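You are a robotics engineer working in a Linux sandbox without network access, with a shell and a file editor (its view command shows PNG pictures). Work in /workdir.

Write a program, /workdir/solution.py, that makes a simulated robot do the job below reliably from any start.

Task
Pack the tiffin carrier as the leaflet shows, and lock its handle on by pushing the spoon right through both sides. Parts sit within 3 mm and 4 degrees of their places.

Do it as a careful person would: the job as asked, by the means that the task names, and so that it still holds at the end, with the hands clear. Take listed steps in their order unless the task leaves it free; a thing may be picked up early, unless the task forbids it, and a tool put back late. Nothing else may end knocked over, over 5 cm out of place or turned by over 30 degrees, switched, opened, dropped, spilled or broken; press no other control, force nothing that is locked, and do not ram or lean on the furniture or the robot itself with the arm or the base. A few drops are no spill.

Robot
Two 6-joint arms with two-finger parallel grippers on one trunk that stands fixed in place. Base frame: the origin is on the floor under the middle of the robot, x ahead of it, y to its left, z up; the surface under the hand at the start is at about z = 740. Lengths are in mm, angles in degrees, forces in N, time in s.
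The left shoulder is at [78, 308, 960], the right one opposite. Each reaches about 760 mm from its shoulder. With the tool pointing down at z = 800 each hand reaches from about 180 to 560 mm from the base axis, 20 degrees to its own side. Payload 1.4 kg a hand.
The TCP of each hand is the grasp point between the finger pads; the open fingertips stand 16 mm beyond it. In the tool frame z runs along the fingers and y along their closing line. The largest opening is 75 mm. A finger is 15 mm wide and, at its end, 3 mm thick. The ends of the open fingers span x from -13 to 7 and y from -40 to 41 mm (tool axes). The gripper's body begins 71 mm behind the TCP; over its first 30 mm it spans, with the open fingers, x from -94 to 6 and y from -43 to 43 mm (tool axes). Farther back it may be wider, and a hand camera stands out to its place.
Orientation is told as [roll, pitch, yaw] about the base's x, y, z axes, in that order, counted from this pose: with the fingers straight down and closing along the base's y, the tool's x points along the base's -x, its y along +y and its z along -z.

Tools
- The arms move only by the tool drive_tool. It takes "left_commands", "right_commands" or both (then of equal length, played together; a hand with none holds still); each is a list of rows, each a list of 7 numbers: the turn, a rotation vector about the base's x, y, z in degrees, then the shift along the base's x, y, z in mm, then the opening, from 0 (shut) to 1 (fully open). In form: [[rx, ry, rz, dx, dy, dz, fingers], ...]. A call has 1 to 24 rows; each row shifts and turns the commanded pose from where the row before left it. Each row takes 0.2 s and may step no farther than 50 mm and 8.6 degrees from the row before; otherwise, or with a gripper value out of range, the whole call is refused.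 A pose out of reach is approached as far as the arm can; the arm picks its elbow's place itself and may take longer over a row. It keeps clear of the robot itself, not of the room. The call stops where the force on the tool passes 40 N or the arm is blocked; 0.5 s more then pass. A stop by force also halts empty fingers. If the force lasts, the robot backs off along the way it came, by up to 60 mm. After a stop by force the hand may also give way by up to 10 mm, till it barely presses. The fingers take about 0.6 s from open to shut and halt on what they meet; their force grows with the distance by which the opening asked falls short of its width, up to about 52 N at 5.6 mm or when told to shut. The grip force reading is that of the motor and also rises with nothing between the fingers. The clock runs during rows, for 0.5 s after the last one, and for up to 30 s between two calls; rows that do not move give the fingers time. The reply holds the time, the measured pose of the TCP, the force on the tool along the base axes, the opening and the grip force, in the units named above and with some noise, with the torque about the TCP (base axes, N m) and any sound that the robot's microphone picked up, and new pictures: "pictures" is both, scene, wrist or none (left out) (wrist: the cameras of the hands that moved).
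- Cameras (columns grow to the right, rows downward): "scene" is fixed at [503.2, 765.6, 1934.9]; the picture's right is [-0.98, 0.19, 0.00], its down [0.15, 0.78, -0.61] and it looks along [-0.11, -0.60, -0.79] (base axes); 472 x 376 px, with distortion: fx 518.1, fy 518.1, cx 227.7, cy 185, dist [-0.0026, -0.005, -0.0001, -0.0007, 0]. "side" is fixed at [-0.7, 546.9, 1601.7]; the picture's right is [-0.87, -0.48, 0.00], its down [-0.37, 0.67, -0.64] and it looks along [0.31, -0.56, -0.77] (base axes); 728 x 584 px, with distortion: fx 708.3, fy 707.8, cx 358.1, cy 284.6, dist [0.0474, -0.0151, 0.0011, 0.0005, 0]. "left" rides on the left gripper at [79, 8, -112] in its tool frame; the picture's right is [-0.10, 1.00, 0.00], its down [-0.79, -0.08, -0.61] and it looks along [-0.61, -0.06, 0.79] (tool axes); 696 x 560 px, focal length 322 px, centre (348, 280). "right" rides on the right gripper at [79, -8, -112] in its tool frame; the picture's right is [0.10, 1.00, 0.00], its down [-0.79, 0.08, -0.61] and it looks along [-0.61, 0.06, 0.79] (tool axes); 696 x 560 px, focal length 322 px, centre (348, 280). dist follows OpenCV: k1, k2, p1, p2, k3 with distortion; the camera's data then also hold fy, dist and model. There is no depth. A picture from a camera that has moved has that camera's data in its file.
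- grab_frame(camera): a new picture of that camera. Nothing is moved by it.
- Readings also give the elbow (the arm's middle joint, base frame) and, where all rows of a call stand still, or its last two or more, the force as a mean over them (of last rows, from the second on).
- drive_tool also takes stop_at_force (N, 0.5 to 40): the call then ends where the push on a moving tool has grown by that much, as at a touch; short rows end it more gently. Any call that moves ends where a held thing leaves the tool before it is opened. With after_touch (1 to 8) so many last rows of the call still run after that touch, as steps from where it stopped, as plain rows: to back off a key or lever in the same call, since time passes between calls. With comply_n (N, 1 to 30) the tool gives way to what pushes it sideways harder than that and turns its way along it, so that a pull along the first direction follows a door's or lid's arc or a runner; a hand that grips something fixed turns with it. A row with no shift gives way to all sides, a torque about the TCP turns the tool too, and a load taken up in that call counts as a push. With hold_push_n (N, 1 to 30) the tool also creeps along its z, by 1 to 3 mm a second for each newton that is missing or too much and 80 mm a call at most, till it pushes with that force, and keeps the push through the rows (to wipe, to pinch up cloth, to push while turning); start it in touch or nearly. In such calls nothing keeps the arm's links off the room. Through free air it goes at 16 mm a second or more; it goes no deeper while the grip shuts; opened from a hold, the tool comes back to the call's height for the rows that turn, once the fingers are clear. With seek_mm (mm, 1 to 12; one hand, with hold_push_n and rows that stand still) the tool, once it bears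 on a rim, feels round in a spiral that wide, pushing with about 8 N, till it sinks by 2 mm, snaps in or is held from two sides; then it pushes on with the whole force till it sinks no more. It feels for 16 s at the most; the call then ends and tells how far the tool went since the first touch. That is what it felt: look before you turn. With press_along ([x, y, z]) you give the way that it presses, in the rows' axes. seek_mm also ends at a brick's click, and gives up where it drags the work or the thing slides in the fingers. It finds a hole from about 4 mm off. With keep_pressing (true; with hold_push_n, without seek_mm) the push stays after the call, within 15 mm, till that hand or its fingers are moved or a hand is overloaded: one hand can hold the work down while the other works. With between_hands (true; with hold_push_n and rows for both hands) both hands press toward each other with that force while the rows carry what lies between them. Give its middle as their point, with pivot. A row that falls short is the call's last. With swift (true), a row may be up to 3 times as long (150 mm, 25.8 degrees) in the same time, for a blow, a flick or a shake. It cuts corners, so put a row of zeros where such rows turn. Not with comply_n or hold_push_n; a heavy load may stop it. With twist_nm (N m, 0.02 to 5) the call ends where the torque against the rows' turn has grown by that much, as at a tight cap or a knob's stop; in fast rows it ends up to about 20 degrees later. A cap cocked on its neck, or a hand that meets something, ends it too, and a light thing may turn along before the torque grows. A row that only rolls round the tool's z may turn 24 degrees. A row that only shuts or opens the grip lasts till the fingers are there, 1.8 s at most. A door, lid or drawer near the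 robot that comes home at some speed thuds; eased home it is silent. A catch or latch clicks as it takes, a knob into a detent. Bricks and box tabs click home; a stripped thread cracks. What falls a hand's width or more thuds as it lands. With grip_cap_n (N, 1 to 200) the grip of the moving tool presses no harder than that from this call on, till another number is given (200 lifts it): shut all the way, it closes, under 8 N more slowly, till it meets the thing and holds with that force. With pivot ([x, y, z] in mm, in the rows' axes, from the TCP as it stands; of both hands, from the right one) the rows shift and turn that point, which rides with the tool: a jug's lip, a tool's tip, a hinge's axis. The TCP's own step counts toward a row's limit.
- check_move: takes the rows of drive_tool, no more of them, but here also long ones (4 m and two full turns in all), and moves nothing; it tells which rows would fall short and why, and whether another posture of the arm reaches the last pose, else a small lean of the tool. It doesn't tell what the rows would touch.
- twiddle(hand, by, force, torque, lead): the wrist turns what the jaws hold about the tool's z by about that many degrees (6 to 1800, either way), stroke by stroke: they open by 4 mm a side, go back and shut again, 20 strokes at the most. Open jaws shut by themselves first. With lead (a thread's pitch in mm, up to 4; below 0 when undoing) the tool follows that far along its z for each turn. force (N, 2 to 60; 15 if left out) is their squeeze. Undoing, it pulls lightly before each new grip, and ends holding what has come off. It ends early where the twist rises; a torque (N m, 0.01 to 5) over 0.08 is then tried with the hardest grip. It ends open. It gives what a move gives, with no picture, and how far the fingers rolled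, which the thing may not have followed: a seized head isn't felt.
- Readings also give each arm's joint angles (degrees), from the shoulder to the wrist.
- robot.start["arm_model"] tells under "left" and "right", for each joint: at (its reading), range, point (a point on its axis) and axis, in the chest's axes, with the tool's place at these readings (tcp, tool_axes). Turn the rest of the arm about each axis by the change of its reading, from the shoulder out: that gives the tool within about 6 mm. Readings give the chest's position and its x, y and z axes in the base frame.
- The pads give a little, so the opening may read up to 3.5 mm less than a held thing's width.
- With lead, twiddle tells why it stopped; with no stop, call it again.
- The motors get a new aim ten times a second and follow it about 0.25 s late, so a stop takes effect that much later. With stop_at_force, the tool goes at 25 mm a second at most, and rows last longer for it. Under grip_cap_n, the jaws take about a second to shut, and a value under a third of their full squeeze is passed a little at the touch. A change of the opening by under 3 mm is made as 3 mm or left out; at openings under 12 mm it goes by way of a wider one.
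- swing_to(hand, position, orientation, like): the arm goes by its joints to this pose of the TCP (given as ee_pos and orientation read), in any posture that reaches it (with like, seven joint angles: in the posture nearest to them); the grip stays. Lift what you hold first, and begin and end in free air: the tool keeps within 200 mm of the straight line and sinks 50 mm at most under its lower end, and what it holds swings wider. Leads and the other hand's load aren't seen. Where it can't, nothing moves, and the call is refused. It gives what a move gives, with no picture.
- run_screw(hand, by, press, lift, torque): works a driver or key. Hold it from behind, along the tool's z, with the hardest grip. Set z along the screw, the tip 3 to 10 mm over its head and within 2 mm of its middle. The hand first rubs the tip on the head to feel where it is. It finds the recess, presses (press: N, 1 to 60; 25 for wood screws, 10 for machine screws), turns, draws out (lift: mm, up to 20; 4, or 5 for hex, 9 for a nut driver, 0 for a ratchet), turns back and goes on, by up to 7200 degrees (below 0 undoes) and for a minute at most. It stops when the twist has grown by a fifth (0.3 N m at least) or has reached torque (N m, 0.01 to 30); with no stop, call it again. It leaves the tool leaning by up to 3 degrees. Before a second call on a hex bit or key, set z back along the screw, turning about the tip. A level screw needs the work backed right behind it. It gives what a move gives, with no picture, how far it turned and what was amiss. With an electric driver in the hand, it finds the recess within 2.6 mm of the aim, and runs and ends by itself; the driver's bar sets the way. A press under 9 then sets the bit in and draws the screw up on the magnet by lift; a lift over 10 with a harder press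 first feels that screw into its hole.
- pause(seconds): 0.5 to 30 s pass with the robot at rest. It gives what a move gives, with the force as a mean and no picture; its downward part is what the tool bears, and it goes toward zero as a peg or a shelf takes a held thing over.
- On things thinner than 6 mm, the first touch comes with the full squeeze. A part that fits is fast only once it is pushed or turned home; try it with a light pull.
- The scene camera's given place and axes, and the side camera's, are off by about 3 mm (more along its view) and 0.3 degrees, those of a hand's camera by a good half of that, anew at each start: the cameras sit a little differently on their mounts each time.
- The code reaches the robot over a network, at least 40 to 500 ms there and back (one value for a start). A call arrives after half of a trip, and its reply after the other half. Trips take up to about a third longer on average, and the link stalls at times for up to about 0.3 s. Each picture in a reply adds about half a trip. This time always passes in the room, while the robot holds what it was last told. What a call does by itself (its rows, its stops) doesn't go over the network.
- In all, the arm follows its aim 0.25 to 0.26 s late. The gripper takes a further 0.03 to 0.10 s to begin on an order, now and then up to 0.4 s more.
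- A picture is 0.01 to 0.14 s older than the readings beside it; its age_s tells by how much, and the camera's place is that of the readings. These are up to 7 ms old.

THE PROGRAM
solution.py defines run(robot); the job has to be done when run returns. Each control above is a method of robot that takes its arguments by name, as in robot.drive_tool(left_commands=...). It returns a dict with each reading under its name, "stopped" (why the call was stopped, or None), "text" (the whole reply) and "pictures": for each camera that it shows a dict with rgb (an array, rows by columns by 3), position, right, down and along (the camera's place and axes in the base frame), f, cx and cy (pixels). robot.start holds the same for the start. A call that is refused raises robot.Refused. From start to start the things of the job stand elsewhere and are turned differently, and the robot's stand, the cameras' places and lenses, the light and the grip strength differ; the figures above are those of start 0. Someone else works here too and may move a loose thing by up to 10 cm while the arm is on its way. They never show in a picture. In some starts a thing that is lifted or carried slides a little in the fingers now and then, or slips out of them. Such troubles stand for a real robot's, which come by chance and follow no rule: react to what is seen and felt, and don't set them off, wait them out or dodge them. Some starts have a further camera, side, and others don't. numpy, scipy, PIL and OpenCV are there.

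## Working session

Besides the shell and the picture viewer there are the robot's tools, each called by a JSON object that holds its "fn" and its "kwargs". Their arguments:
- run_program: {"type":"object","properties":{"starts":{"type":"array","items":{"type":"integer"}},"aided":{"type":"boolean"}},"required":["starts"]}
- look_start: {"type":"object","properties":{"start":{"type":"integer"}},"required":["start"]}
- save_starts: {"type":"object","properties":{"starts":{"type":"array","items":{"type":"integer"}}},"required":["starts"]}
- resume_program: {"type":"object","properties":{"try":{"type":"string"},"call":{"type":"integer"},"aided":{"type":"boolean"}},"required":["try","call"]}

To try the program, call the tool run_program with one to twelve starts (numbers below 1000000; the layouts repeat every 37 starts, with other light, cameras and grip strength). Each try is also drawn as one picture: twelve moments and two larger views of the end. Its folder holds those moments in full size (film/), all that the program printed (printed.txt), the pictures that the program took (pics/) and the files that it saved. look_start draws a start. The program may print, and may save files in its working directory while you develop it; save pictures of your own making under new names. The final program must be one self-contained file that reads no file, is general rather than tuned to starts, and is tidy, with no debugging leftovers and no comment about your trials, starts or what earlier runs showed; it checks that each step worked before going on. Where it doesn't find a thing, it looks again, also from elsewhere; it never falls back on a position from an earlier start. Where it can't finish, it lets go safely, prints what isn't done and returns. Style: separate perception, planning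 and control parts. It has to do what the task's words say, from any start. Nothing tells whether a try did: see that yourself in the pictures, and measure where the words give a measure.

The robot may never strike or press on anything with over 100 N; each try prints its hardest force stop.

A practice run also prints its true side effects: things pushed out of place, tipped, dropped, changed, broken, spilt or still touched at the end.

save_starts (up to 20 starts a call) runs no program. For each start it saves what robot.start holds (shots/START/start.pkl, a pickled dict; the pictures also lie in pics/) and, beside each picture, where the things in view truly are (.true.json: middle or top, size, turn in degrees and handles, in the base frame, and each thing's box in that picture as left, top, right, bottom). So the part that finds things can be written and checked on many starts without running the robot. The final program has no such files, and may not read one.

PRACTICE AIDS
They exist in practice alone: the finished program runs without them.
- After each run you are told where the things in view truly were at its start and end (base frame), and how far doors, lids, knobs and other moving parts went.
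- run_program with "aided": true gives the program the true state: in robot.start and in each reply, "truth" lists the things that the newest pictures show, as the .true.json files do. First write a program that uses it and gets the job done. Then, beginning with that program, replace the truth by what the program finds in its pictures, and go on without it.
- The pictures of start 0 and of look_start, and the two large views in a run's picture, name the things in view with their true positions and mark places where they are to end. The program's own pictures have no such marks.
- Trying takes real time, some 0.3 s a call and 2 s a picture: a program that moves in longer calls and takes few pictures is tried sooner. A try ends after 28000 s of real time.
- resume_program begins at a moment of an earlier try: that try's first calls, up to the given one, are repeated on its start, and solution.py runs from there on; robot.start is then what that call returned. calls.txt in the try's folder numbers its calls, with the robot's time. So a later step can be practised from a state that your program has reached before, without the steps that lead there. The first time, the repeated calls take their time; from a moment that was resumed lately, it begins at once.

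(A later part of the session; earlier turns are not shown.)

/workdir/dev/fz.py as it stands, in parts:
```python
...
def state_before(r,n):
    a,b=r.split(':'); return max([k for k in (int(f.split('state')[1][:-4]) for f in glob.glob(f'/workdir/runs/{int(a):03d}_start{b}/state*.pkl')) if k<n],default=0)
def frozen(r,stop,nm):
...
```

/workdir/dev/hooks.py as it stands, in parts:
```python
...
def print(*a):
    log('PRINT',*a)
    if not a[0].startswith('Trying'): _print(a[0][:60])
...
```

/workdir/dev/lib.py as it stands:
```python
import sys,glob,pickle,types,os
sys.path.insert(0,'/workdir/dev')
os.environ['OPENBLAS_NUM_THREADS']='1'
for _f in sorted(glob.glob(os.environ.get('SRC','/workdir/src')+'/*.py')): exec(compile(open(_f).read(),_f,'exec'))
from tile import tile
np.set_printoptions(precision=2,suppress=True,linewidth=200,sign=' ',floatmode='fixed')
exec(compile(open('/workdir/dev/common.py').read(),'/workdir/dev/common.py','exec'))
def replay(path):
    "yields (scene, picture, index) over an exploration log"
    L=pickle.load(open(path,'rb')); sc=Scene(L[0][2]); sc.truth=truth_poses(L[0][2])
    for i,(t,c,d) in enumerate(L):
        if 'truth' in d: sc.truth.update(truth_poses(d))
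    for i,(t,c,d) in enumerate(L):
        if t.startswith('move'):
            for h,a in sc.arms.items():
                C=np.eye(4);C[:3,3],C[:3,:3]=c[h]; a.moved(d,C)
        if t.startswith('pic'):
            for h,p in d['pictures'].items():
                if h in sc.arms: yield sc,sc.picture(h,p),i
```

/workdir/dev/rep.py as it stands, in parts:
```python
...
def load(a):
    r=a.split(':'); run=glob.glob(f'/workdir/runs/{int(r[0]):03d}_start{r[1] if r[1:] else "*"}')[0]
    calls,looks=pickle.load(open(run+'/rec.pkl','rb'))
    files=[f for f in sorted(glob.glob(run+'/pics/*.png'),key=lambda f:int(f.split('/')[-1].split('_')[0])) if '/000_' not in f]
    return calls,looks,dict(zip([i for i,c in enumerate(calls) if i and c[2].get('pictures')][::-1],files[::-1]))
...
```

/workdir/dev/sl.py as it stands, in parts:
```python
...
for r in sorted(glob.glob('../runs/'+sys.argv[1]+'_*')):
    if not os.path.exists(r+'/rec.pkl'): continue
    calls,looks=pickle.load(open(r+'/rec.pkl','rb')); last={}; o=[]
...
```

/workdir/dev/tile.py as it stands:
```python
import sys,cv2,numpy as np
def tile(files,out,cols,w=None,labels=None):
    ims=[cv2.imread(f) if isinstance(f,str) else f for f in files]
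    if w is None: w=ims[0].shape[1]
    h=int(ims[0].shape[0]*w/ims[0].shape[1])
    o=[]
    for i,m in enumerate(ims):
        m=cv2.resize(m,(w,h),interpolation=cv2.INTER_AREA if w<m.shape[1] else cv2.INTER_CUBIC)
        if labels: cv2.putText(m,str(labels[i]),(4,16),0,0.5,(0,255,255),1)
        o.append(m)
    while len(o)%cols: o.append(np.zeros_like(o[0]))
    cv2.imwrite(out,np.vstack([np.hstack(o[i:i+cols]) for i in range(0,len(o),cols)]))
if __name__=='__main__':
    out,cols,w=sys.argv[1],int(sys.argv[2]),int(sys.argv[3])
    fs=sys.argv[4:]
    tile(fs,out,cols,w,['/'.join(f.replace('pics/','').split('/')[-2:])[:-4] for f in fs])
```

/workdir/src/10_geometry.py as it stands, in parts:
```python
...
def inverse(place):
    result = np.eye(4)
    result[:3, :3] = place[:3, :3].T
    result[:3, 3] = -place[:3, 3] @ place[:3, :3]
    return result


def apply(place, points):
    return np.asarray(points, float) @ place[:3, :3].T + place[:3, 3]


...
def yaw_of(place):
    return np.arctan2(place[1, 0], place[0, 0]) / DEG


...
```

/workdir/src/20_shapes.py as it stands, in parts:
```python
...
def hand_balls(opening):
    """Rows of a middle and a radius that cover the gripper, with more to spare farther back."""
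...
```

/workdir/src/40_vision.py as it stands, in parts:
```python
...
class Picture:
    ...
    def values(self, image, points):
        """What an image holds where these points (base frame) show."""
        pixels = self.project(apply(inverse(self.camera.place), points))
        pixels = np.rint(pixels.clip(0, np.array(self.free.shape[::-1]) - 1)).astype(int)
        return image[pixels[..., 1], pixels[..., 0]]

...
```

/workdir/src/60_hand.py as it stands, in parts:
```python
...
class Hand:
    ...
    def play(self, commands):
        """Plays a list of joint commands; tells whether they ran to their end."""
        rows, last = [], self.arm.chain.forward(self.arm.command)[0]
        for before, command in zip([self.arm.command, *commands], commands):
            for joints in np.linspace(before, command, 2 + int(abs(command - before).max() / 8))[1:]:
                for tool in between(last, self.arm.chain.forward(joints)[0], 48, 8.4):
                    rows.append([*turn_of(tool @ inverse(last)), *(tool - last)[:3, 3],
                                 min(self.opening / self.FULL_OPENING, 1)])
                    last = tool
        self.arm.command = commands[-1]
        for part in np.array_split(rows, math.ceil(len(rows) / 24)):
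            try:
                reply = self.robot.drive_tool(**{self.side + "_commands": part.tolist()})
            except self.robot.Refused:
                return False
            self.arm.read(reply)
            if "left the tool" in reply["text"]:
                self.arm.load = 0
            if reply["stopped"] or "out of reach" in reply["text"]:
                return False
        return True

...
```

```bash
cd /workdir && cat > dev/th.py <<'E'
"th.py RUNS: tip (frame axes) before and after each push at a slot"
from lib import *
for run in sorted(glob.glob('/workdir/runs/'+sys.argv[1]+'_start*')):
    if not os.path.exists(run+'/rec.pkl'): continue
    calls,looks=pickle.load(open(run+'/rec.pkl','rb')); T=[]
    for L in looks:
        if 'spoon' in L['things'] and 'frame' in L['things']:
            t=apply(inverse(L['things']['frame'])@L['things']['spoon'],(-91,0,5.2))
            if 175<t[2]<210 and abs(t[1])<15 and t[0]<70 and L['opening']<35: T.append((L['n'],t-[0,0,194.5]))
    o=[]
    for (n,a),(m,b) in zip(T,T[1:]):
        d=[c for c in calls[n+1:m] if c[0]=='drive_tool']
        if len(d)!=1: continue
        rows=np.array(list(d[0][1].values())[0]); s=np.linalg.norm(rows[:,3:6].sum(0))
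        for w in (62,-52):
            if 0<a[0]-w<6.5 and s>13: o.append(f"{'AB'[w<0]}({a[1]:.0f},{a[2]:.1f}){'>' if b[0]<w-7 else 'X'}({b[0]-w:.0f},{b[1]:.0f},{b[2]:.0f})")
    if T: print(run.split('/')[-1][1:].replace('_start',':'),round(yaw_of(looks[-1]['things']['frame'])),*o)
E
cd dev && python3 th.py '0[12][9012]'
```

```text
19:4 -90 A(6,-5.0)X(4,0,2) A(-1,-0.1)>(-14,-2,1)
19:43 -124 A(-1,0.4)>(-13,0,-1) B(-1,0.6)>(-13,1,0)
20:47 -125 A(-1,0.4)>(-12,1,-0) B(-0,0.7)>(-12,-2,-0)
20:51 -125 A(0,0.6)>(-13,3,-0) B(-0,-0.5)>(-12,-0,-1)
20:52 -131 A(-2,0.3)>(-11,1,-2) B(0,0.3)>(-13,1,-1)
20:56 -124 A(1,0.2)>(-13,1,0) B(0,-1.8)X(-2,2,-5) B(1,-2.3)>(-12,1,-2)
20:58 -125 A(-0,-0.1)>(-15,-1,2) B(-1,-0.1)X(-2,-0,-4) B(1,-1.3)X(-2,3,-4) B(0,0.8)>(-14,-2,2)
20:59 -133 A(-0,0.2)>(-13,-1,-0) B(0,0.4)>(-12,1,0)
20:68 -133 A(0,0.6)>(-13,-1,-2) B(0,-0.1)X(-2,2,-5) B(0,-2.1)>(-12,0,-0)
21:100 -132 A(-0,0.7)>(-13,-0,-2) B(-2,0.4)>(-12,-2,-1)
21:103 -125 A(1,-0.3)>(-12,1,0) B(1,-0.9)>(-12,2,-1)
21:90 -124 A(0,0.7)>(-13,1,-1) B(-0,0.7)>(-14,-1,0)
21:94 -132 A(0,-0.7)>(-11,1,1) B(-0,-1.7)>(-11,-1,2)
21:97 -120 A(-0,0.9)>(-14,-1,-2) B(-2,1.9)>(-14,-1,-2) B(-0,-1.9)X(-7,-1,-4) B(-1,1.1)>(-12,-1,0)
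21:98 -132 A(-1,0.3)>(-12,-1,-0) B(-1,-0.5)>(-11,1,-1)
21:99 -129 A(1,-0.3)>(-13,0,0) B(2,-1.7)>(-12,2,-1)
22:101 -92 A(1,-1.7)X(-1,3,-8) A(-0,-3.3)X(-0,2,-9) A(0,-0.4)X(-0,2,-8) A(1,-0.5)X(-0,3,-9) A(0,-2.1)X(-0,2,-10) A(0,-1.4)X(-0,3,-9) A(-0,-6.5)X(0,1,-11) A(1,-11.3)X(2,-2,-9) A(1,-0.6)X(0,3,-8) A(3,-8.5)X(4,1,-2) A(2,-1.1)X(-0,4,-9) A(-0,-2.9)X(-0,2,-8)
22:102 -133 A(0,0.3)>(-14,-1,1) B(0,1.7)>(-13,-0,0)
22:104 -88 A(1,0.0)>(-13,0,-1) B(0,-0.1)>(-14,0,-0)
22:105 -133 A(-1,1.6)>(-13,-2,1) B(0,0.0)>(-12,0,2)
22:106 -106 A(-0,0.8)>(-13,-1,0) B(-1,4.5)X(13,-7,2)
22:109 -125 A(1,0.8)>(-12,-0,-0) B(-0,-0.2)>(-11,2,3)
22:92 -89 A(1,0.1)>(-15,1,1) B(0,0.2)X(-4,3,-4) B(-0,-1.9)X(-4,3,-3) B(0,2.6)X(-6,1,0) B(1,-0.2)X(-4,3,-3) B(-0,0.6)X(-3,3,-4) A(-0,-0.3)>(-14,1,2) B(-1,0.3)X(-4,3,-4) B(0,-1.4)X(-4,3,-3) B(-1,1.5)X(-4,3,-3) B(1,-0.8)X(-4,3,-4) B(-1,0.2)X(-3,3,-3)
22:98 -132 A(0,-0.1)>(-13,0,0) B(1,0.1)X(0,4,-7) B(4,-6.9)X(3,-0,1) B(-1,-2.5)X(-2,2,-6) B(-0,0.7)X(-1,3,-6) B(1,0.0)X(-2,3,-6) B(-1,1.2)X(-1,3,-6) A(-0,0.4)>(-11,1,-1) B(0,-0.5)X(-2,2,-6) B(-0,-1.0)X(-2,3,-5) B(-1,1.2)X(-2,3,-6) B(1,0.0)X(-3,2,-5) B(-1,-1.4)X(-2,3,-6)
22:99 -132 A(1,0.7)>(-13,2,0) B(0,-0.1)>(-13,0,-1)
```

```bash
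cd /workdir && dev/lq 22:106 505 553 | cut -c1-260 | uniq | head -40; python3 dev/view.py 22:106 2 750 539,frame,90,62,0,194 540,frame,90,62,0,194 548,frame,90,62,0,194 552,frame,90,62,0,194
```

```text
505 look l fram 64 lid 73 hand 73 spoo 74  e [48.5 -1.7 193] t0.4 true [49 -0.7 193] t1 yaw -0.3/0
506 look r fram 66 hand 65 spoo 59  e [49.5 -1.9 193.1] t0.3 true [49 -0.7 193] t1 yaw -0.2/0 507 R [-0.6 -5.6 1.2] 508 R [-0.6 -3.9 0.8] 509 R [-0.7 -3.4 1.5] 510 R [-0.7 -3.3 1] 511 R [0 -2.3 0.5] 512 R [-0.3 -2.4 0.4] 513 R [-1 -2.3 0.2]
514 look l fram 65 lid 68 hand 73 spoo 74  e [45.2 -1.1 193.4] t0.3 true [44.7 0.5 193] t1 yaw -0.1/-1
515 look r fram 63 hand 59 spoo 60  e [45.6 -1.1 193.4] t0.2 true [44.7 0.5 193] t1 yaw 0.1/-1 516 R [-0.2 -2.9 1] 517 R [-0.6 -3.3 2.6] 518 R [-1.6 -4.2 2.6] 519 R [-2.6 -4.5 2.8] 520 R [-2.8 -4.5 2.7] 521 R [-2.7 -4.4 2.9] 522 R [-3.3 -4.9 2.8] 523 R [-3.6 -
524 look l fram 65 lid 69 hand 68 spoo 71  e [48.4 -3.2 195.5] t0.5 true [48 -0.8 195] t2 yaw -0.2/-1
525 look r fram 60 hand 57 spoo 46  e [48.7 -3.8 195.9] t0.6 true [48 -0.8 195] t2 yaw -0.2/-1 526 R [-3.2 -4.7 2.7] 527 R [-3.3 -4.8 2.5] 528 R [-3.6 -5.3 2.8] 529 R [-3.3 -4.4 2.7] 530 R [-2.9 -4.2 2.6] 531 R [-3.7 -4.4 2.9] 532 R [-3.9 -4.7 3.4] 533 R [-3.5
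534 look l fram 67 lid 68 hand 54 spoo 71  e [47.5 -3.2 194.9] t0.8 true [46.9 -0.1 194] t4 yaw -0.1/-1
535 look r fram 62 hand 62 spoo 45  e [48.1 -3.3 194.6] t0.8 true [46.9 -0.1 194] t4 yaw -0.3/-1 536 R [-4.7 -16.7 2.6]
537 look l fram 67 lid 66 hand 51 spoo 70  e [43.8 -1.4 196.9] t2.1 true [43.4 2.3 196] t1 yaw -0/-1
538 look r fram 60 hand 50 spoo 53  e [44.6 -1.2 196.8] t2.3 true [43.4 2.3 196] t1 yaw -0.4/-1 539 R [-3 -5.1 2]
540 look l fram 61 lid 68 hand 64 spoo 54  e [53 -6.4 196.2] t1 true [50.6 -2.5 195] t4 yaw 0.4/1
541 look r fram 61 hand 68 spoo 51  e [51.5 -4 196.7] t1.2 true [50.6 -2.5 195] t4 yaw 1.8/1 542 R [-6.6 -5.3 4.3]
543 TEXT stopped in row 4 (right hand): the held thing left the tool; the commanded pose is now the measured one
544 PRINT Trying again: the right arm stopped short. 545 travel l[-7.1 1.1 -4.9] 546 fingers r 75 -> 75 0 547 travel r[-0.3 -1 4.1]
548 look r fram 75 spoo? 24  549 travel r[0.5 1.5 -0.1]
550 look r fram 48 lid 62 hand 63 spoo? 9  551 travel r[0.6 -0.2 -0.3]
552 look r fram 67 lid 54 hand 53  552 search spoon 3 0.54 [567 -232 744] -81 ('spoon' [399 -179 935] -80 21 [898 971])
552 PRINT Trying again: no hand can bring the spoon to its place.
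552 PRINT Stopped: the spoon would not go into its place. Not done: spoon. 553 travel l[-4.8 1.1 -4.5] 
```

View /workdir/v/a.png

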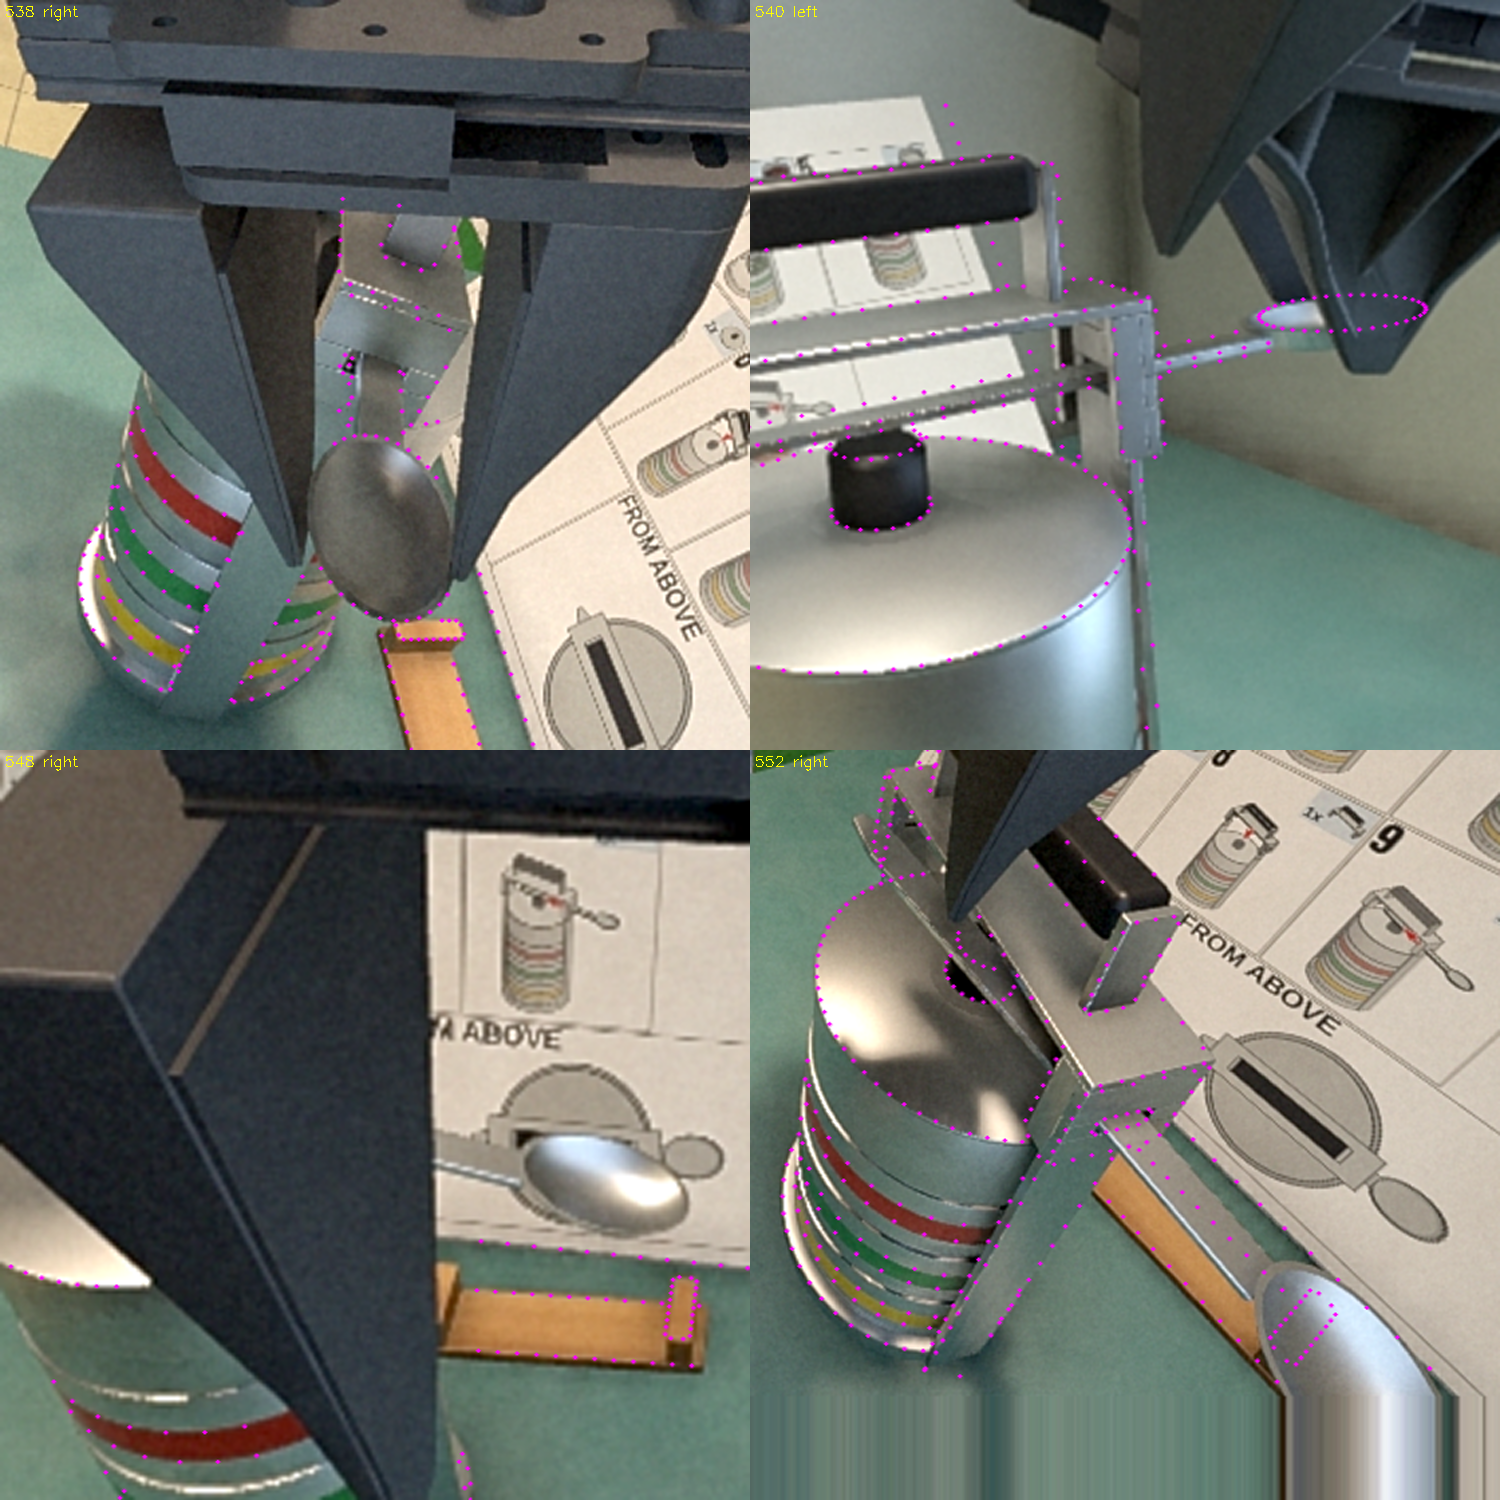

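```bash
cd /workdir && dev/lg 22:106 461 536 'PLAN|rattle|spoon est' | sed -E 's/ z \[.*\] yaw/ yaw/; s/ fr .*//; s/spoon est/e/; s/rattle/R/' | tr '\n' ';' | cut -c1-6500
```

```text
461 PLAN spoon right 55 direct yaw 0 tilt 18 way [150 0 0] cpu 29.9;465 e [62.2 117.4 20.1] tilt 0 true [65 116.5 20] tilt 0 yaw 14.4/14;467 e [62.4 117.4 20.1] tilt 0 true [65 116.5 20] tilt 0 yaw 14.3/14;469 e [62.7 117.4 20.1] tilt 0 true [65 116.5 20] tilt 0 yaw 14.2/14;470 R [0 45 -118 101 -2 -6] [2.4 0.1 0.9];471 R [-18 46 -69 30 -9 -11] [2 -1.1 -0.7];472 R [-28 7 -1 -9 -5 -7] [0.3 -2.1 -0.4];473 R [19 -11 11 10 23 15] [-0.9 0.7 0.3];476 e [64.7 119.9 44] tilt 1.4 true [63.6 118.3 46] tilt 1 yaw 12.4/13;476 PLAN spoon right 20 direct yaw 0 tilt 18 way [150 0 0] cpu 0;478 e [165.7 1.3 192.5] tilt 0.7 true [167.1 -0.1 195] tilt 2 yaw -0.2/0;479 R [0 39 23 -76 -9 -9] [2 -0 -2.4];480 R [-19 9 14 -12 -8 -19] [-0.2 -0.8 -1];482 e [169.2 -2.5 192.9] tilt 2.1 true [167.5 -2.1 192] tilt 2 yaw -0.1/0;483 e [168.7 -3.5 193.3] tilt 2.1 true [167.5 -2.1 192] tilt 2 yaw -0.2/0;484 R [-32 0 10 -9 -2 2] [-0.4 -1.8 -0.5];485 R [-23 -3 -16 10 -13 -11] [0.2 -0.9 0.8];486 R [-14 -1 -17 23 -3 -5] [-0.2 -0.7 0.7];487 e [156.5 -0.4 194.3] tilt 0.4 true [155.7 0.7 193] tilt 1 yaw -0.3/0;488 e [156.6 -1.1 194] tilt 0.2 true [155.7 0.7 193] tilt 1 yaw -0.5/0;489 R [10 -15 10 15 -4 -6] [-0.9 0.5 -0];490 e [139.4 -1.5 193.8] tilt 0.5 true [140.4 0.8 193] tilt 1 yaw 0/0;491 e [140.4 -1.2 193.3] tilt 0.3 true [140.4 0.8 193] tilt 1 yaw -0.2/0;492 R [-12 -6 16 -8 0 -5] [-0.5 -0.7 -0.5];493 e [122.4 -0.3 192.6] tilt 0.3 true [121.2 0.1 192] tilt 1 yaw -0.3/0;494 e [122.1 -1.6 192.6] tilt 0.2 true [121.2 0.1 192] tilt 1 yaw -0.2/0;495 R [5 3 -5 -5 6 -17] [0.5 -0 0.2];496 e [102.4 0.4 193.7] tilt 0 true [102.6 1.6 193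] tilt 0 yaw 0/0;497 e [103.1 0.1 193.2] tilt 0 true [102.6 1.6 193] tilt 1 yaw 0.1/0;498 R [9 -8 20 5 -3 8] [-1.3 0.3 -0.7];499 e [83.6 -1.2 192.9] tilt 0.5 true [83.7 -1 193] tilt 1 yaw -0.2/0;500 e [84.1 -2 192.8] tilt 0.4 true [83.7 -1 193] tilt 1 yaw -0.1/0;501 R [37 -10 9 -23 2 15] [0.2 2 0.3];502 e [62.4 -0.4 193.8] tilt 0.1 true [63.3 -0.9 194] tilt 0 yaw -0/0;503 e [63.5 -1.5 193.5] tilt 0.2 true [63.3 -0.9 194] tilt 0 yaw 0/0;504 R [-3 -28 35 19 26 -15] [-2 -1.8 -0.2];505 e [48.5 -1.7 193] tilt 0.4 true [49 -0.7 193] tilt 1 yaw -0.3/0;506 e [49.5 -1.9 193.1] tilt 0.3 true [49 -0.7 193] tilt 1 yaw -0.2/0;507 R [-53 -62 58 -17 65 -64] [-0.6 -5.6 1.2];508 R [-60 -104 110 -83 -10 -76] [-0.6 -3.9 0.8];509 R [-51 -87 70 -38 -7 -60] [-0.7 -3.4 1.5];510 R [-49 -94 91 -66 -3 -46] [-0.7 -3.3 1];511 R [-49 -74 79 -73 -30 -70] [0 -2.3 0.5];512 R [-52 -75 79 -64 -37 -73] [-0.3 -2.4 0.4];513 R [-45 -58 57 -23 -31 -52] [-1 -2.3 0.2];514 e [45.2 -1.1 193.4] tilt 0.3 true [44.7 0.5 193] tilt 1 yaw -0.1/-1;515 e [45.6 -1.1 193.4] tilt 0.2 true [44.7 0.5 193] tilt 1 yaw 0.1/-1;516 R [-72 -82 71 -49 -62 -103] [-0.2 -2.9 1];517 R [-54 -124 92 -63 -15 -82] [-0.6 -3.3 2.6];518 R [-66 -150 118 -64 -20 -94] [-1.6 -4.2 2.6];519 R [-66 -134 87 0 -22 -102] [-2.6 -4.5 2.8];520 R [-70 -146 100 -9 -35 -113] [-2.8 -4.5 2.7];521 R [-65 -159 114 -31 -22 -88] [-2.7 -4.4 2.9];522 R [-56 -157 116 -17 7 -79] [-3.3 -4.9 2.8];523 R [-50 -179 139 -34 18 -84] [-3.6 -5 3];524 e [48.4 -3.2 195.5] tilt 0.5 true [48 -0.8 195] tilt 2 yaw -0.2/-1;525 e [48.7 -3.8 195.9] tilt 0.6 true [48 -0.8 195] tilt 2 yaw -0.2/-1;526 R [-61 -168 129 -31 -11 -96] [-3.2 -4.7 2.7];527 R [-52 -139 99 3 10 -79] [-3.3 -4.8 2.5];528 R [-54 -154 110 4 19 -94] [-3.6 -5.3 2.8];529 R [-45 -157 119 -20 13 -80] [-3.3 -4.4 2.7];530 R [-45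 -170 138 -54 10 -75] [-2.9 -4.2 2.6];531 R [-42 -146 96 13 17 -61] [-3.7 -4.4 2.9];532 R [-51 -160 98 23 2 -98] [-3.9 -4.7 3.4];533 R [-48 -147 96 12 7 -87] [-3.5 -4.5 2.9];534 e [47.5 -3.2 194.9] tilt 0.8 true [46.9 -0.1 194] tilt 4 yaw -0.1/-1;535 e [48.1 -3.3 194.6] tilt 0.8 true [46.9 -0.1 194] tilt 4 yaw -0.3/-1;536 R [-261 -461 489 -329 -69 -279] [-4.7 -16.7 2.6];
```

```bash
cd /workdir && python3 - <<'E'
import pickle,numpy as np
calls,looks=pickle.load(open('runs/022_start106/rec.pkl','rb'))
for n in (495,498,501,504,507,508,509,510,513,516,518,523,533,536,539,542,543):
    d=calls[n][2]; print(n,d['right_ee_pos'],d['right_orientation'],d['right_contact_force'],d['right_torque'],d['right_joint angles'],d['right_gripper_width'])
print(d['left_ee_pos'],d['left_orientation'],d['right_elbow'])
print(calls[536][2]['text'][:200])
E
python3 dev/view.py 22:106 2 750 514,frame,130,0,0,194 515 514,frame,30,-52,0,194 537,frame,30,-52,0,194
```

```text
495 [383.6, -296.4, 945.9] [-17.0, -9.8, 70.8] [2.6, -0.3, 1.2] [0.0, 0.02, -0.03] [7.0, -1.7, 0.0, 115.5, 46.7, 89.0, -62.2] 28.5
498 [384.5, -276.8, 945.2] [-16.8, -9.9, 70.8] [-0.8, -0.8, -0.6] [-0.07, 0.0, -0.04] [10.8, -0.7, 0.0, 114.7, 46.6, 90.1, -58.6] 28.8
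501 [388.9, -256.3, 946.1] [-17.4, -10.1, 71.2] [3.0, 0.6, 0.5] [-0.04, 0.08, 0.01] [14.5, 0.6, 0.0, 113.3, 46.1, 91.3, -55.4] 28.5
504 [390.5, -240.9, 945.9] [-17.5, -9.7, 71.3] [-0.5, -0.1, -1.4] [-0.04, -0.01, 0.01] [17.5, 2.0, 0.0, 111.9, 46.4, 92.8, -52.8] 28.5
507 [392.5, -240.0, 947.1] [-18.3, -9.5, 71.5] [2.7, -0.9, -0.2] [0.02, 0.14, -0.01] [17.9, 1.9, 0.0, 112.0, 45.8, 93.5, -52.7] 28.5
508 [392.4, -238.3, 946.4] [-18.3, -10.3, 71.8] [0.1, -2.0, -2.2] [0.0, -0.01, 0.06] [17.8, 1.7, 0.0, 112.4, 45.2, 92.7, -52.8] 28.5
509 [392.3, -237.8, 947.1] [-18.1, -10.2, 71.7] [2.2, -2.2, 0.2] [0.06, 0.12, 0.02] [17.9, 1.8, 0.0, 112.0, 45.7, 92.8, -52.6] 28.5
510 [392.3, -237.7, 946.6] [-18.2, -10.3, 71.6] [-1.2, -1.5, -2.3] [0.05, -0.06, -0.01] [17.9, 1.8, 0.0, 112.1, 45.5, 92.8, -52.5] 28.5
513 [392.0, -236.8, 945.8] [-17.7, -10.2, 71.7] [2.9, -0.5, 0.8] [0.08, 0.09, 0.05] [18.0, 2.2, 0.0, 111.8, 45.8, 92.6, -52.6] 28.5
516 [392.6, -236.4, 946.8] [-18.3, -10.8, 72.2] [-0.9, -1.7, -1.2] [0.02, -0.02, -0.01] [17.9, 1.5, 0.0, 112.5, 44.9, 92.3, -52.9] 28.5
518 [391.3, -237.8, 948.3] [-18.8, -10.7, 72.1] [2.7, -0.8, -0.1] [0.03, 0.11, 0.0] [17.9, 0.8, 0.0, 113.0, 44.8, 92.7, -52.9] 28.5
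523 [389.3, -238.8, 948.5] [-18.8, -10.3, 72.0] [0.4, -2.2, -0.8] [0.06, 0.05, 0.01] [18.0, 0.5, 0.0, 113.2, 45.2, 93.0, -52.9] 28.2
533 [390.0, -238.3, 948.2] [-19.0, -10.7, 72.6] [2.1, 0.8, 0.4] [0.01, 0.13, -0.01] [17.9, 0.3, 0.0, 113.6, 44.6, 92.6, -53.4] 27.9
536 [392.1, -234.3, 948.6] [-21.7, -12.9, 73.7] [1.2, -3.5, -3.7] [0.06, 0.01, -0.03] [18.3, -1.9, 0.0, 116.5, 40.4, 92.3, -53.4] 28.2
539 [386.4, -243.1, 950.8] [-21.4, -13.9, 74.9] [6.1, 1.3, -0.5] [-0.04, 0.16, -0.12] [16.2, -4.3, 0.0, 118.2, 40.7, 89.9, -56.0] 27.9
542 [382.8, -240.0, 950.0] [-22.4, -17.5, 75.2] [2.2, 0.0, 0.7] [-0.04, 0.08, -0.03] [15.5, -7.1, 0.0, 121.5, 37.5, 87.2, -55.6] 27.3
543 [377.1, -244.9, 952.6] [-23.7, -19.4, 76.8] [0.2, 1.0, 0.7] [0.02, 0.03, 0.02] [13.8, -10.4, 0.0, 124.4, 36.1, 85.0, -57.5] 0.0
[361.4, -103.2, 991.7] [-0.2, -48.7, -23.3] [33.1, -306.9, 1220.1]
time: 1346.4
left_ee_pos: [364.4, -97.1, 990.5]
left_orientation: [1.4, -48.6, -23.5]
left_contact_force: [-1.7, 3.0, 1.1]
left_torque: [-0.23, -0.03, -0.11]
left_gripper_width: 74.7
left_grasp_force:
```

View /workdir/v/a.png

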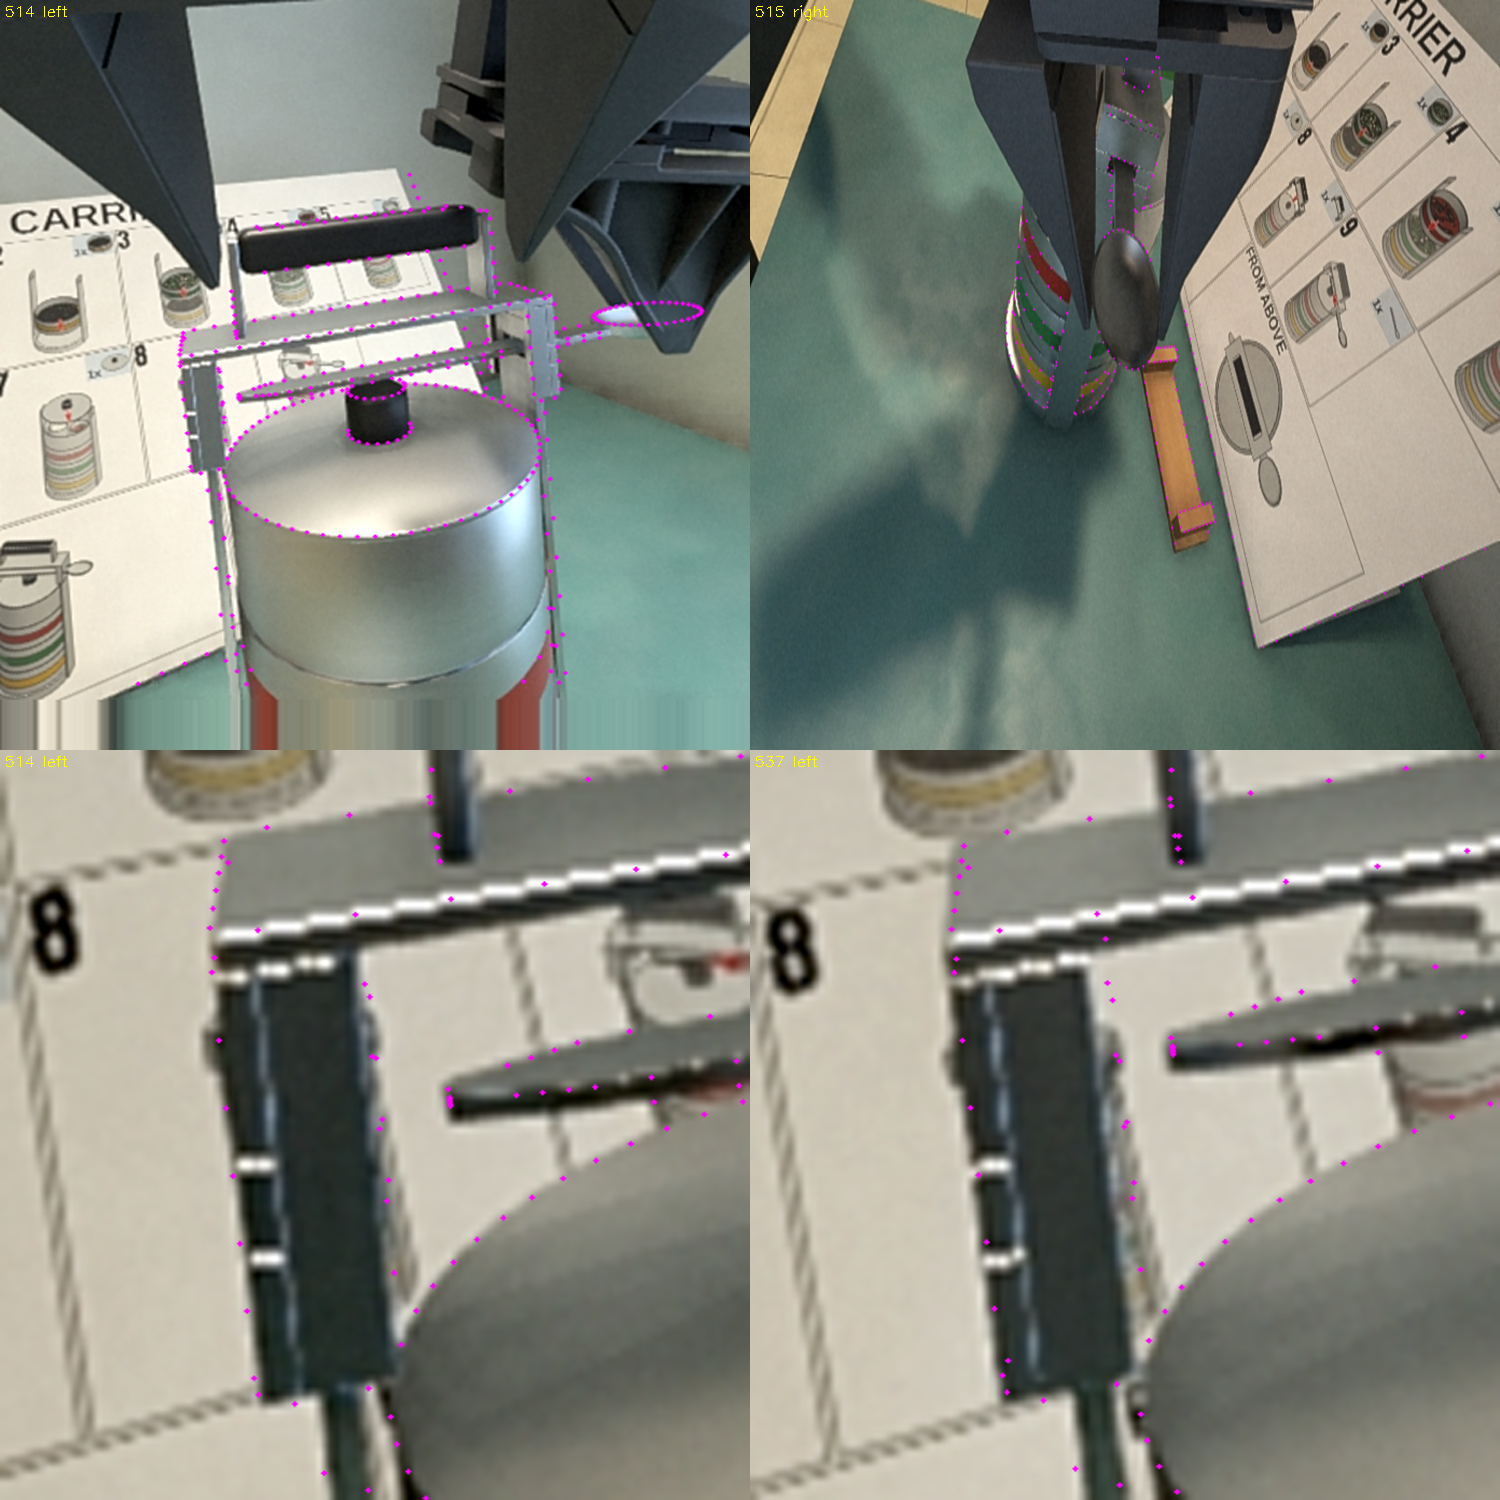

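```bash
cd /workdir/dev && cat > /tmp/gap.py <<'E'
import sys; sys.path.insert(0,'/workdir/dev')
from lib import *
for run in sorted(glob.glob('/workdir/runs/02[12]_start*')):
    calls,looks=pickle.load(open(run+'/rec.pkl','rb')); o=[]
    for a,b in zip(looks,looks[1:]):
        if b['n']==a['n']+1 and a['side']!=b['side']:
            A,B=[hand_balls(round(l['opening'])) for l in (a,b)]
            d=np.linalg.norm(apply(a['tool'],A[:,:3])[:,None]-apply(b['tool'],B[:,:3]),axis=2)-A[:,3:]-B[:,3]
            o.append((d.min(),b['n'],b['opening']>22))
    print(run[-9:],[(round(d),n) for k in (0,1) for d,n,_ in sorted(x for x in o if x[2]==k)[:1]],end='; ')
E
python3 /tmp/gap.py; cd ..; dev/lq 22:92 386 455 | cut -c1-250
```

```text
_start100 [(60, 331), (-5, 404)]; _start101 []; _start102 []; _start103 [(69, 445), (21, 521)]; _start104 []; 1_start90 [(61, 468), (12, 531)]; 1_start91 []; 1_start92 []; 1_start94 [(57, 350), (13, 429)]; 1_start97 [(71, 359), (-13, 461)]; 1_start98 [(64, 363), (-6, 432)]; 1_start99 [(42, 496), (1, 587)]; _start101 [(76, 419), (108, 487)]; _start102 [(70, 377), (-13, 462)]; _start104 [(73, 289), (-1, 380)]; _start105 [(65, 384), (-11, 484)]; _start106 [(70, 449), (-16, 538)]; _start107 []; _start108 []; _start109 [(74, 437), (-8, 508)]; 2_start91 []; 2_start92 [(22, 660), (-14, 842)]; 2_start98 [(79, 352), (-13, 419)]; 2_start99 [(74, 379), (-10, 458)]; 386 look r fram 58 lid 75 hand 49 spoo 72  e [-0.2 0.9 177.4] t0.5 true [-0 1 177] t0
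386 SITS True [-0.1 1 0.3] lid est [-0.2 1.2 177.3] t0 true [-0 1 177] t0
386 DONE lid t 799.9
386 PLAN handle left 33 direct yaw 0 t48 way [0 0 62] 387 travel r[1.6 -0.3 -1.3] 388 fingers l 33 -> 32.9 0.1 389 travel l[1.6 7.8 -3.6]
390 look l hand 55  e [-259.7 245.6 34.6] t0 true [-257.7 245.2 34] t0 yaw 62.8/63 391 slide l[2.2 1.4 -2.7]
392 look l hand 57  e [-259.6 245.6 34.6] t0 true [-257.7 245.2 34] t0 yaw 62.9/63 393 R [-2.8 3.4 -4.9] 394 R [1 3.9 1.3] 395 R [-0.5 -0 -0.4] 396 slide l[0.6 -1.1 -0.1]
397 look l hand 56  e [-259.6 245.5 34.6] t0 true [-257.7 245.2 34] t0 yaw 62.9/63 398 R [1.2 2.1 0.3] 399 R [-1.9 -0.2 -2.4] 400 R [-0.2 -0.2 -2.6] 401 R [0.7 -2 1.9] 402 R [-0.6 1.1 -0.9] 403 fingers l 0 -> 15.4 59.2 404 slide l[0.5 0.7 1.9]
405 look l hand 53  e [-258.1 246.4 63.3] t0.6 true [-256.7 246.2 63] t0 yaw 62.5/63
405 PLAN handle left 25 direct yaw 0 t48 way [0 0 62] 406 travel l[-2.4 3.2 4.5]
407 look l hand 78 spoo 61  e [-2.8 -1.4 281] t0.7 true [-3 -1.1 283] t1 yaw 0.4/1 408 R [-3.1 3.8 1.7] 409 R [-3 2.6 -0.6] 410 R [-1.9 1.8 -2] 411 travel r[2.6 -1.7 -1.5]
412 look r fram 50 lid 68 hand 64 spoo 71  e [-1.5 -2.2 274.3] t0.3 true [-0.9 -3 275] t1 yaw -0.2/0
413 look l hand 68 spoo 66  e [-1.1 -3.1 274] t0.5 true [-0.9 -3 275] t1 yaw -0.5/0 414 slide l[-2.6 0.4 -2.1]
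415 look r fram 55 lid 68 hand 68 spoo 72  e [3 -2.5 254.2] t3.6 true [3 -0.9 255] t4 yaw -0.1/0
416 look l lid 63 hand 73 spoo 64  e [3 -2.1 253.9] t3.6 true [3 -0.9 255] t4 yaw -0.2/0 417 R [-1.8 2 -0.7] 418 R [-3.8 1.4 -4.8] 419 R [-3.6 1.8 -2] 420 R [-3.1 2.2 -3.4] 421 R [-2.5 2 -4.7] 422 R [-3.7 2.1 -3.7] 423 R [-3.6 2.5 -3.4] 424 R [-3.3 1
425 look r fram 57 lid 67 hand 72 spoo 73  e [4 -3.6 253.1] t3.4 true [5.1 -3.8 254] t4 yaw -0.3/0
426 look l lid 62 hand 69 spoo 66  e [4.5 -4.6 253] t3.6 true [5.1 -3.8 254] t4 yaw -0.4/0 427 R [-4.8 3.1 -2.8] 428 R [-3.9 2.6 -2.7] 429 R [-3.6 1.1 -3] 430 R [-3.1 2.7 -3.7]
430 PRINT Trying again: something holds the left hand back. 431 slide l[0.4 3.7 -1.2]
431 PLAN handle left 16 direct yaw 0 t48 way [0 0 62] 432 travel r[0.9 0.7 -1.8] 433 travel r[0.5 -2.7 -0.2]
434 look r fram 55 lid 69 hand 60 spoo 72  e [-1.5 -2.6 275.3] t3.4 true [-0.9 -2 276] t4 yaw 0.4/1
435 look l hand 73 spoo 64  e [-1.1 -3.2 275.5] t3.5 true [-0.9 -2 276] t4 yaw 0.3/1 436 slide l[-0.3 2.7 -6.2]
437 look r fram 57 lid 67 hand 72 spoo 73  e [1 -0 249.5] t3.3 true [1 1 250] t3 yaw 0.5/1
438 look l lid 69 hand 75 spoo 64  e [0.8 0.8 249.1] t3.4 true [1 1 250] t3 yaw 0.4/1 439 R [-0.3 3.4 -1.7] 440 R [-0.4 3.8 -3.2] 441 R [-1.5 2 -2.3] 442 R [0.3 1.2 -4.4] 443 R [-1.5 2.9 -3.6] 444 R [-1.3 1.7 -3.5] 445 R [-2.5 1 -3.2] 446 R [-3.3 1 -
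447 look r fram 57 lid 68 hand 74 spoo 73  e [3.3 -3.5 248.8] t3.8 true [3.1 -2.9 249] t4 yaw -0.3/0
448 look l lid 69 hand 71 spoo 66  e [3.3 -3.3 248.6] t3.8 true [3.1 -2.9 249] t4 yaw -0.3/0 449 R [-3.2 1.7 -2.8] 450 R [-2.6 2 -4.1] 451 R [-3.8 2.4 -1.1] 452 R [-4.2 2 -1.3]
452 PRINT Trying again: something holds the left hand back. 453 slide l[-1 3.6 -3.1] 454 travel r[1 0.6 -1.1] 455 travel l[-2.7 3.1 -2.8] 
```

```bash
cd /workdir && dev/lg 22:92 0 700 'TEXT'; dev/lg 22:92 393 430 rattle | cut -c1-70 | tr '\n' ';'; python3 - <<'E'
import pickle,numpy as np
calls,looks=pickle.load(open('runs/022_start92/rec.pkl','rb'))
print()
for n in (218,220,221,222,223,233,235,236,237,238,387):
    d=calls[n][2]
    if 'left_ee_pos' in d: print(n,list(calls[n][1]),d['left_ee_pos'],d['left_joint angles'],d['left_contact_force'],d['left_torque'],d['stopped'])
print([k for k in calls[221][2]])
E
```

```text
221 TEXT stopped in row 4 (right hand): the held thing left the tool; the commanded pose is now the measured one
236 TEXT stopped in row 4 (right hand): the held thing left the tool; the commanded pose is now the measured one
628 TEXT stopped in row 21 (left hand): the held thing left the tool; the commanded pose is now the measured one
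393 rattle [-31 -16 157 -148 16 22] [-2.8 3.4 -4.9];394 rattle [-46 -24 53 -91 -28 0] [1 3.9 1.3];395 rattle [6 -11 34 -30 23 10] [-0.5 -0 -0.4];398 rattle [-25 5 4 -40 -25 -40] [1.2 2.1 0.3];399 rattle [6 -9 73 -54 15 8] [-1.9 -0.2 -2.4];400 rattle [-4 39 -21 9 -23 -18] [-0.2 -0.2 -2.6];401 rattle [30 -25 18 -32 44 28] [0.7 -2 1.9];402 rattle [-16 8 -3 15 -18 -1] [-0.6 1.1 -0.9];408 rattle [-38 -134 169 -55 -46 5] [-3.1 3.8 1.7];409 rattle [-19 -81 128 -23 -28 -1] [-3 2.6 -0.6];410 rattle [-14 -30 77 3 -21 -14] [-1.9 1.8 -2];417 rattle [-9 -62 101 -27 -1 -20] [-1.8 2 -0.7];418 rattle [6 -65 190 -73 -14 -9] [-3.8 1.4 -4.8];419 rattle [12 -23 45 66 19 -15] [-3.6 1.8 -2];420 rattle [4 -43 112 -4 24 19] [-3.1 2.2 -3.4];421 rattle [-5 -30 131 -35 3 31] [-2.5 2 -4.7];422 rattle [6 -58 147 -28 13 11] [-3.7 2.1 -3.7];423 rattle [4 -54 127 -2 21 3] [-3.6 2.5 -3.4];424 rattle [11 -32 43 39 7 26] [-3.3 1.1 -0.6];427 rattle [-2 -63 128 30 -10 -9] [-4.8 3.1 -2.8];428 rattle [-2 -73 150 -20 -3 2] [-3.9 2.6 -2.7];429 rattle [14 -64 148 -55 9 40] [-3.6 1.1 -3];430 rattle [-3 -41 117 3 13 5] [-3.1 2.7 -3.7];
218 ['right_commands'] [280.8, 327.9, 1003.3] [-7.2, -6.9, 0.0, 105.0, 75.5, 89.1, -3.0] [-0.4, -1.0, 0.4] [0.07, -0.02, 0.02] None
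220 ['right_commands'] [280.9, 327.9, 1003.3] [-7.2, -6.9, 0.0, 104.9, 75.5, 89.1, -3.0] [-0.3, -0.8, 0.2] [0.03, -0.02, 0.04] None
221 ['right_commands'] [280.9, 327.9, 1003.3] [-7.2, -6.9, 0.0, 104.9, 75.5, 89.1, -3.1] [-0.3, 0.1, 0.4] [0.04, 0.01, 0.03] stopped in row 4 (right hand): the held thing left the tool; the commanded pose is now the measured one
222 ['right_commands'] [280.9, 328.0, 1003.4] [-7.2, -6.9, 0.0, 104.9, 75.5, 89.2, -3.0] [-0.3, -0.2, -0.5] [0.02, -0.02, 0.02] None
223 ['right_commands'] [280.9, 328.0, 1003.4] [-7.2, -6.9, 0.0, 104.9, 75.5, 89.1, -3.0] [-0.2, -0.1, -0.7] [0.04, 0.0, 0.02] None
235 ['right_commands'] [280.9, 328.0, 1003.3] [-7.2, -6.9, 0.0, 104.9, 75.5, 89.1, -3.0] [-0.3, 0.0, 0.9] [0.0, 0.0, 0.05] None
236 ['right_commands'] [280.9, 328.0, 1003.3] [-7.2, -6.9, 0.0, 104.9, 75.5, 89.1, -3.0] [0.2, 0.6, -0.2] [0.0, 0.0, 0.0] stopped in row 4 (right hand): the held thing left the tool; the commanded pose is now the measured one
237 ['right_commands'] [280.9, 328.0, 1003.3] [-7.2, -6.9, 0.0, 104.9, 75.5, 89.1, -3.0] [0.8, 0.5, 0.0] [-0.03, 0.02, -0.03] None
238 ['right_commands'] [280.9, 328.0, 1003.3] [-7.2, -6.9, 0.0, 104.9, 75.5, 89.1, -3.0] [0.6, -0.3, -0.1] [0.01, 0.02, -0.02] None
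387 ['right_commands'] [280.7, 327.9, 1003.3] [-7.2, -6.9, 0.0, 105.0, 75.5, 89.1, -3.1] [0.2, 0.6, -0.1] [-0.01, 0.0, -0.01] None
['stopped', 'text', 'time', 'left_ee_pos', 'left_orientation', 'left_contact_force', 'left_torque', 'left_gripper_width', 'left_grasp_force', 'left_joint angles', 'left_elbow', 'right_ee_pos', 'right_orientation', 'right_contact_force', 'right_torque', 'right_gripper_width', 'right_grasp_force', 'right_joint angles', 'right_elbow', "right joints allow a turn about the tool's z of", 'chest position', 'chest axes', 'stopped in row 4 (right hand)', 'truth', 'pictures']
```

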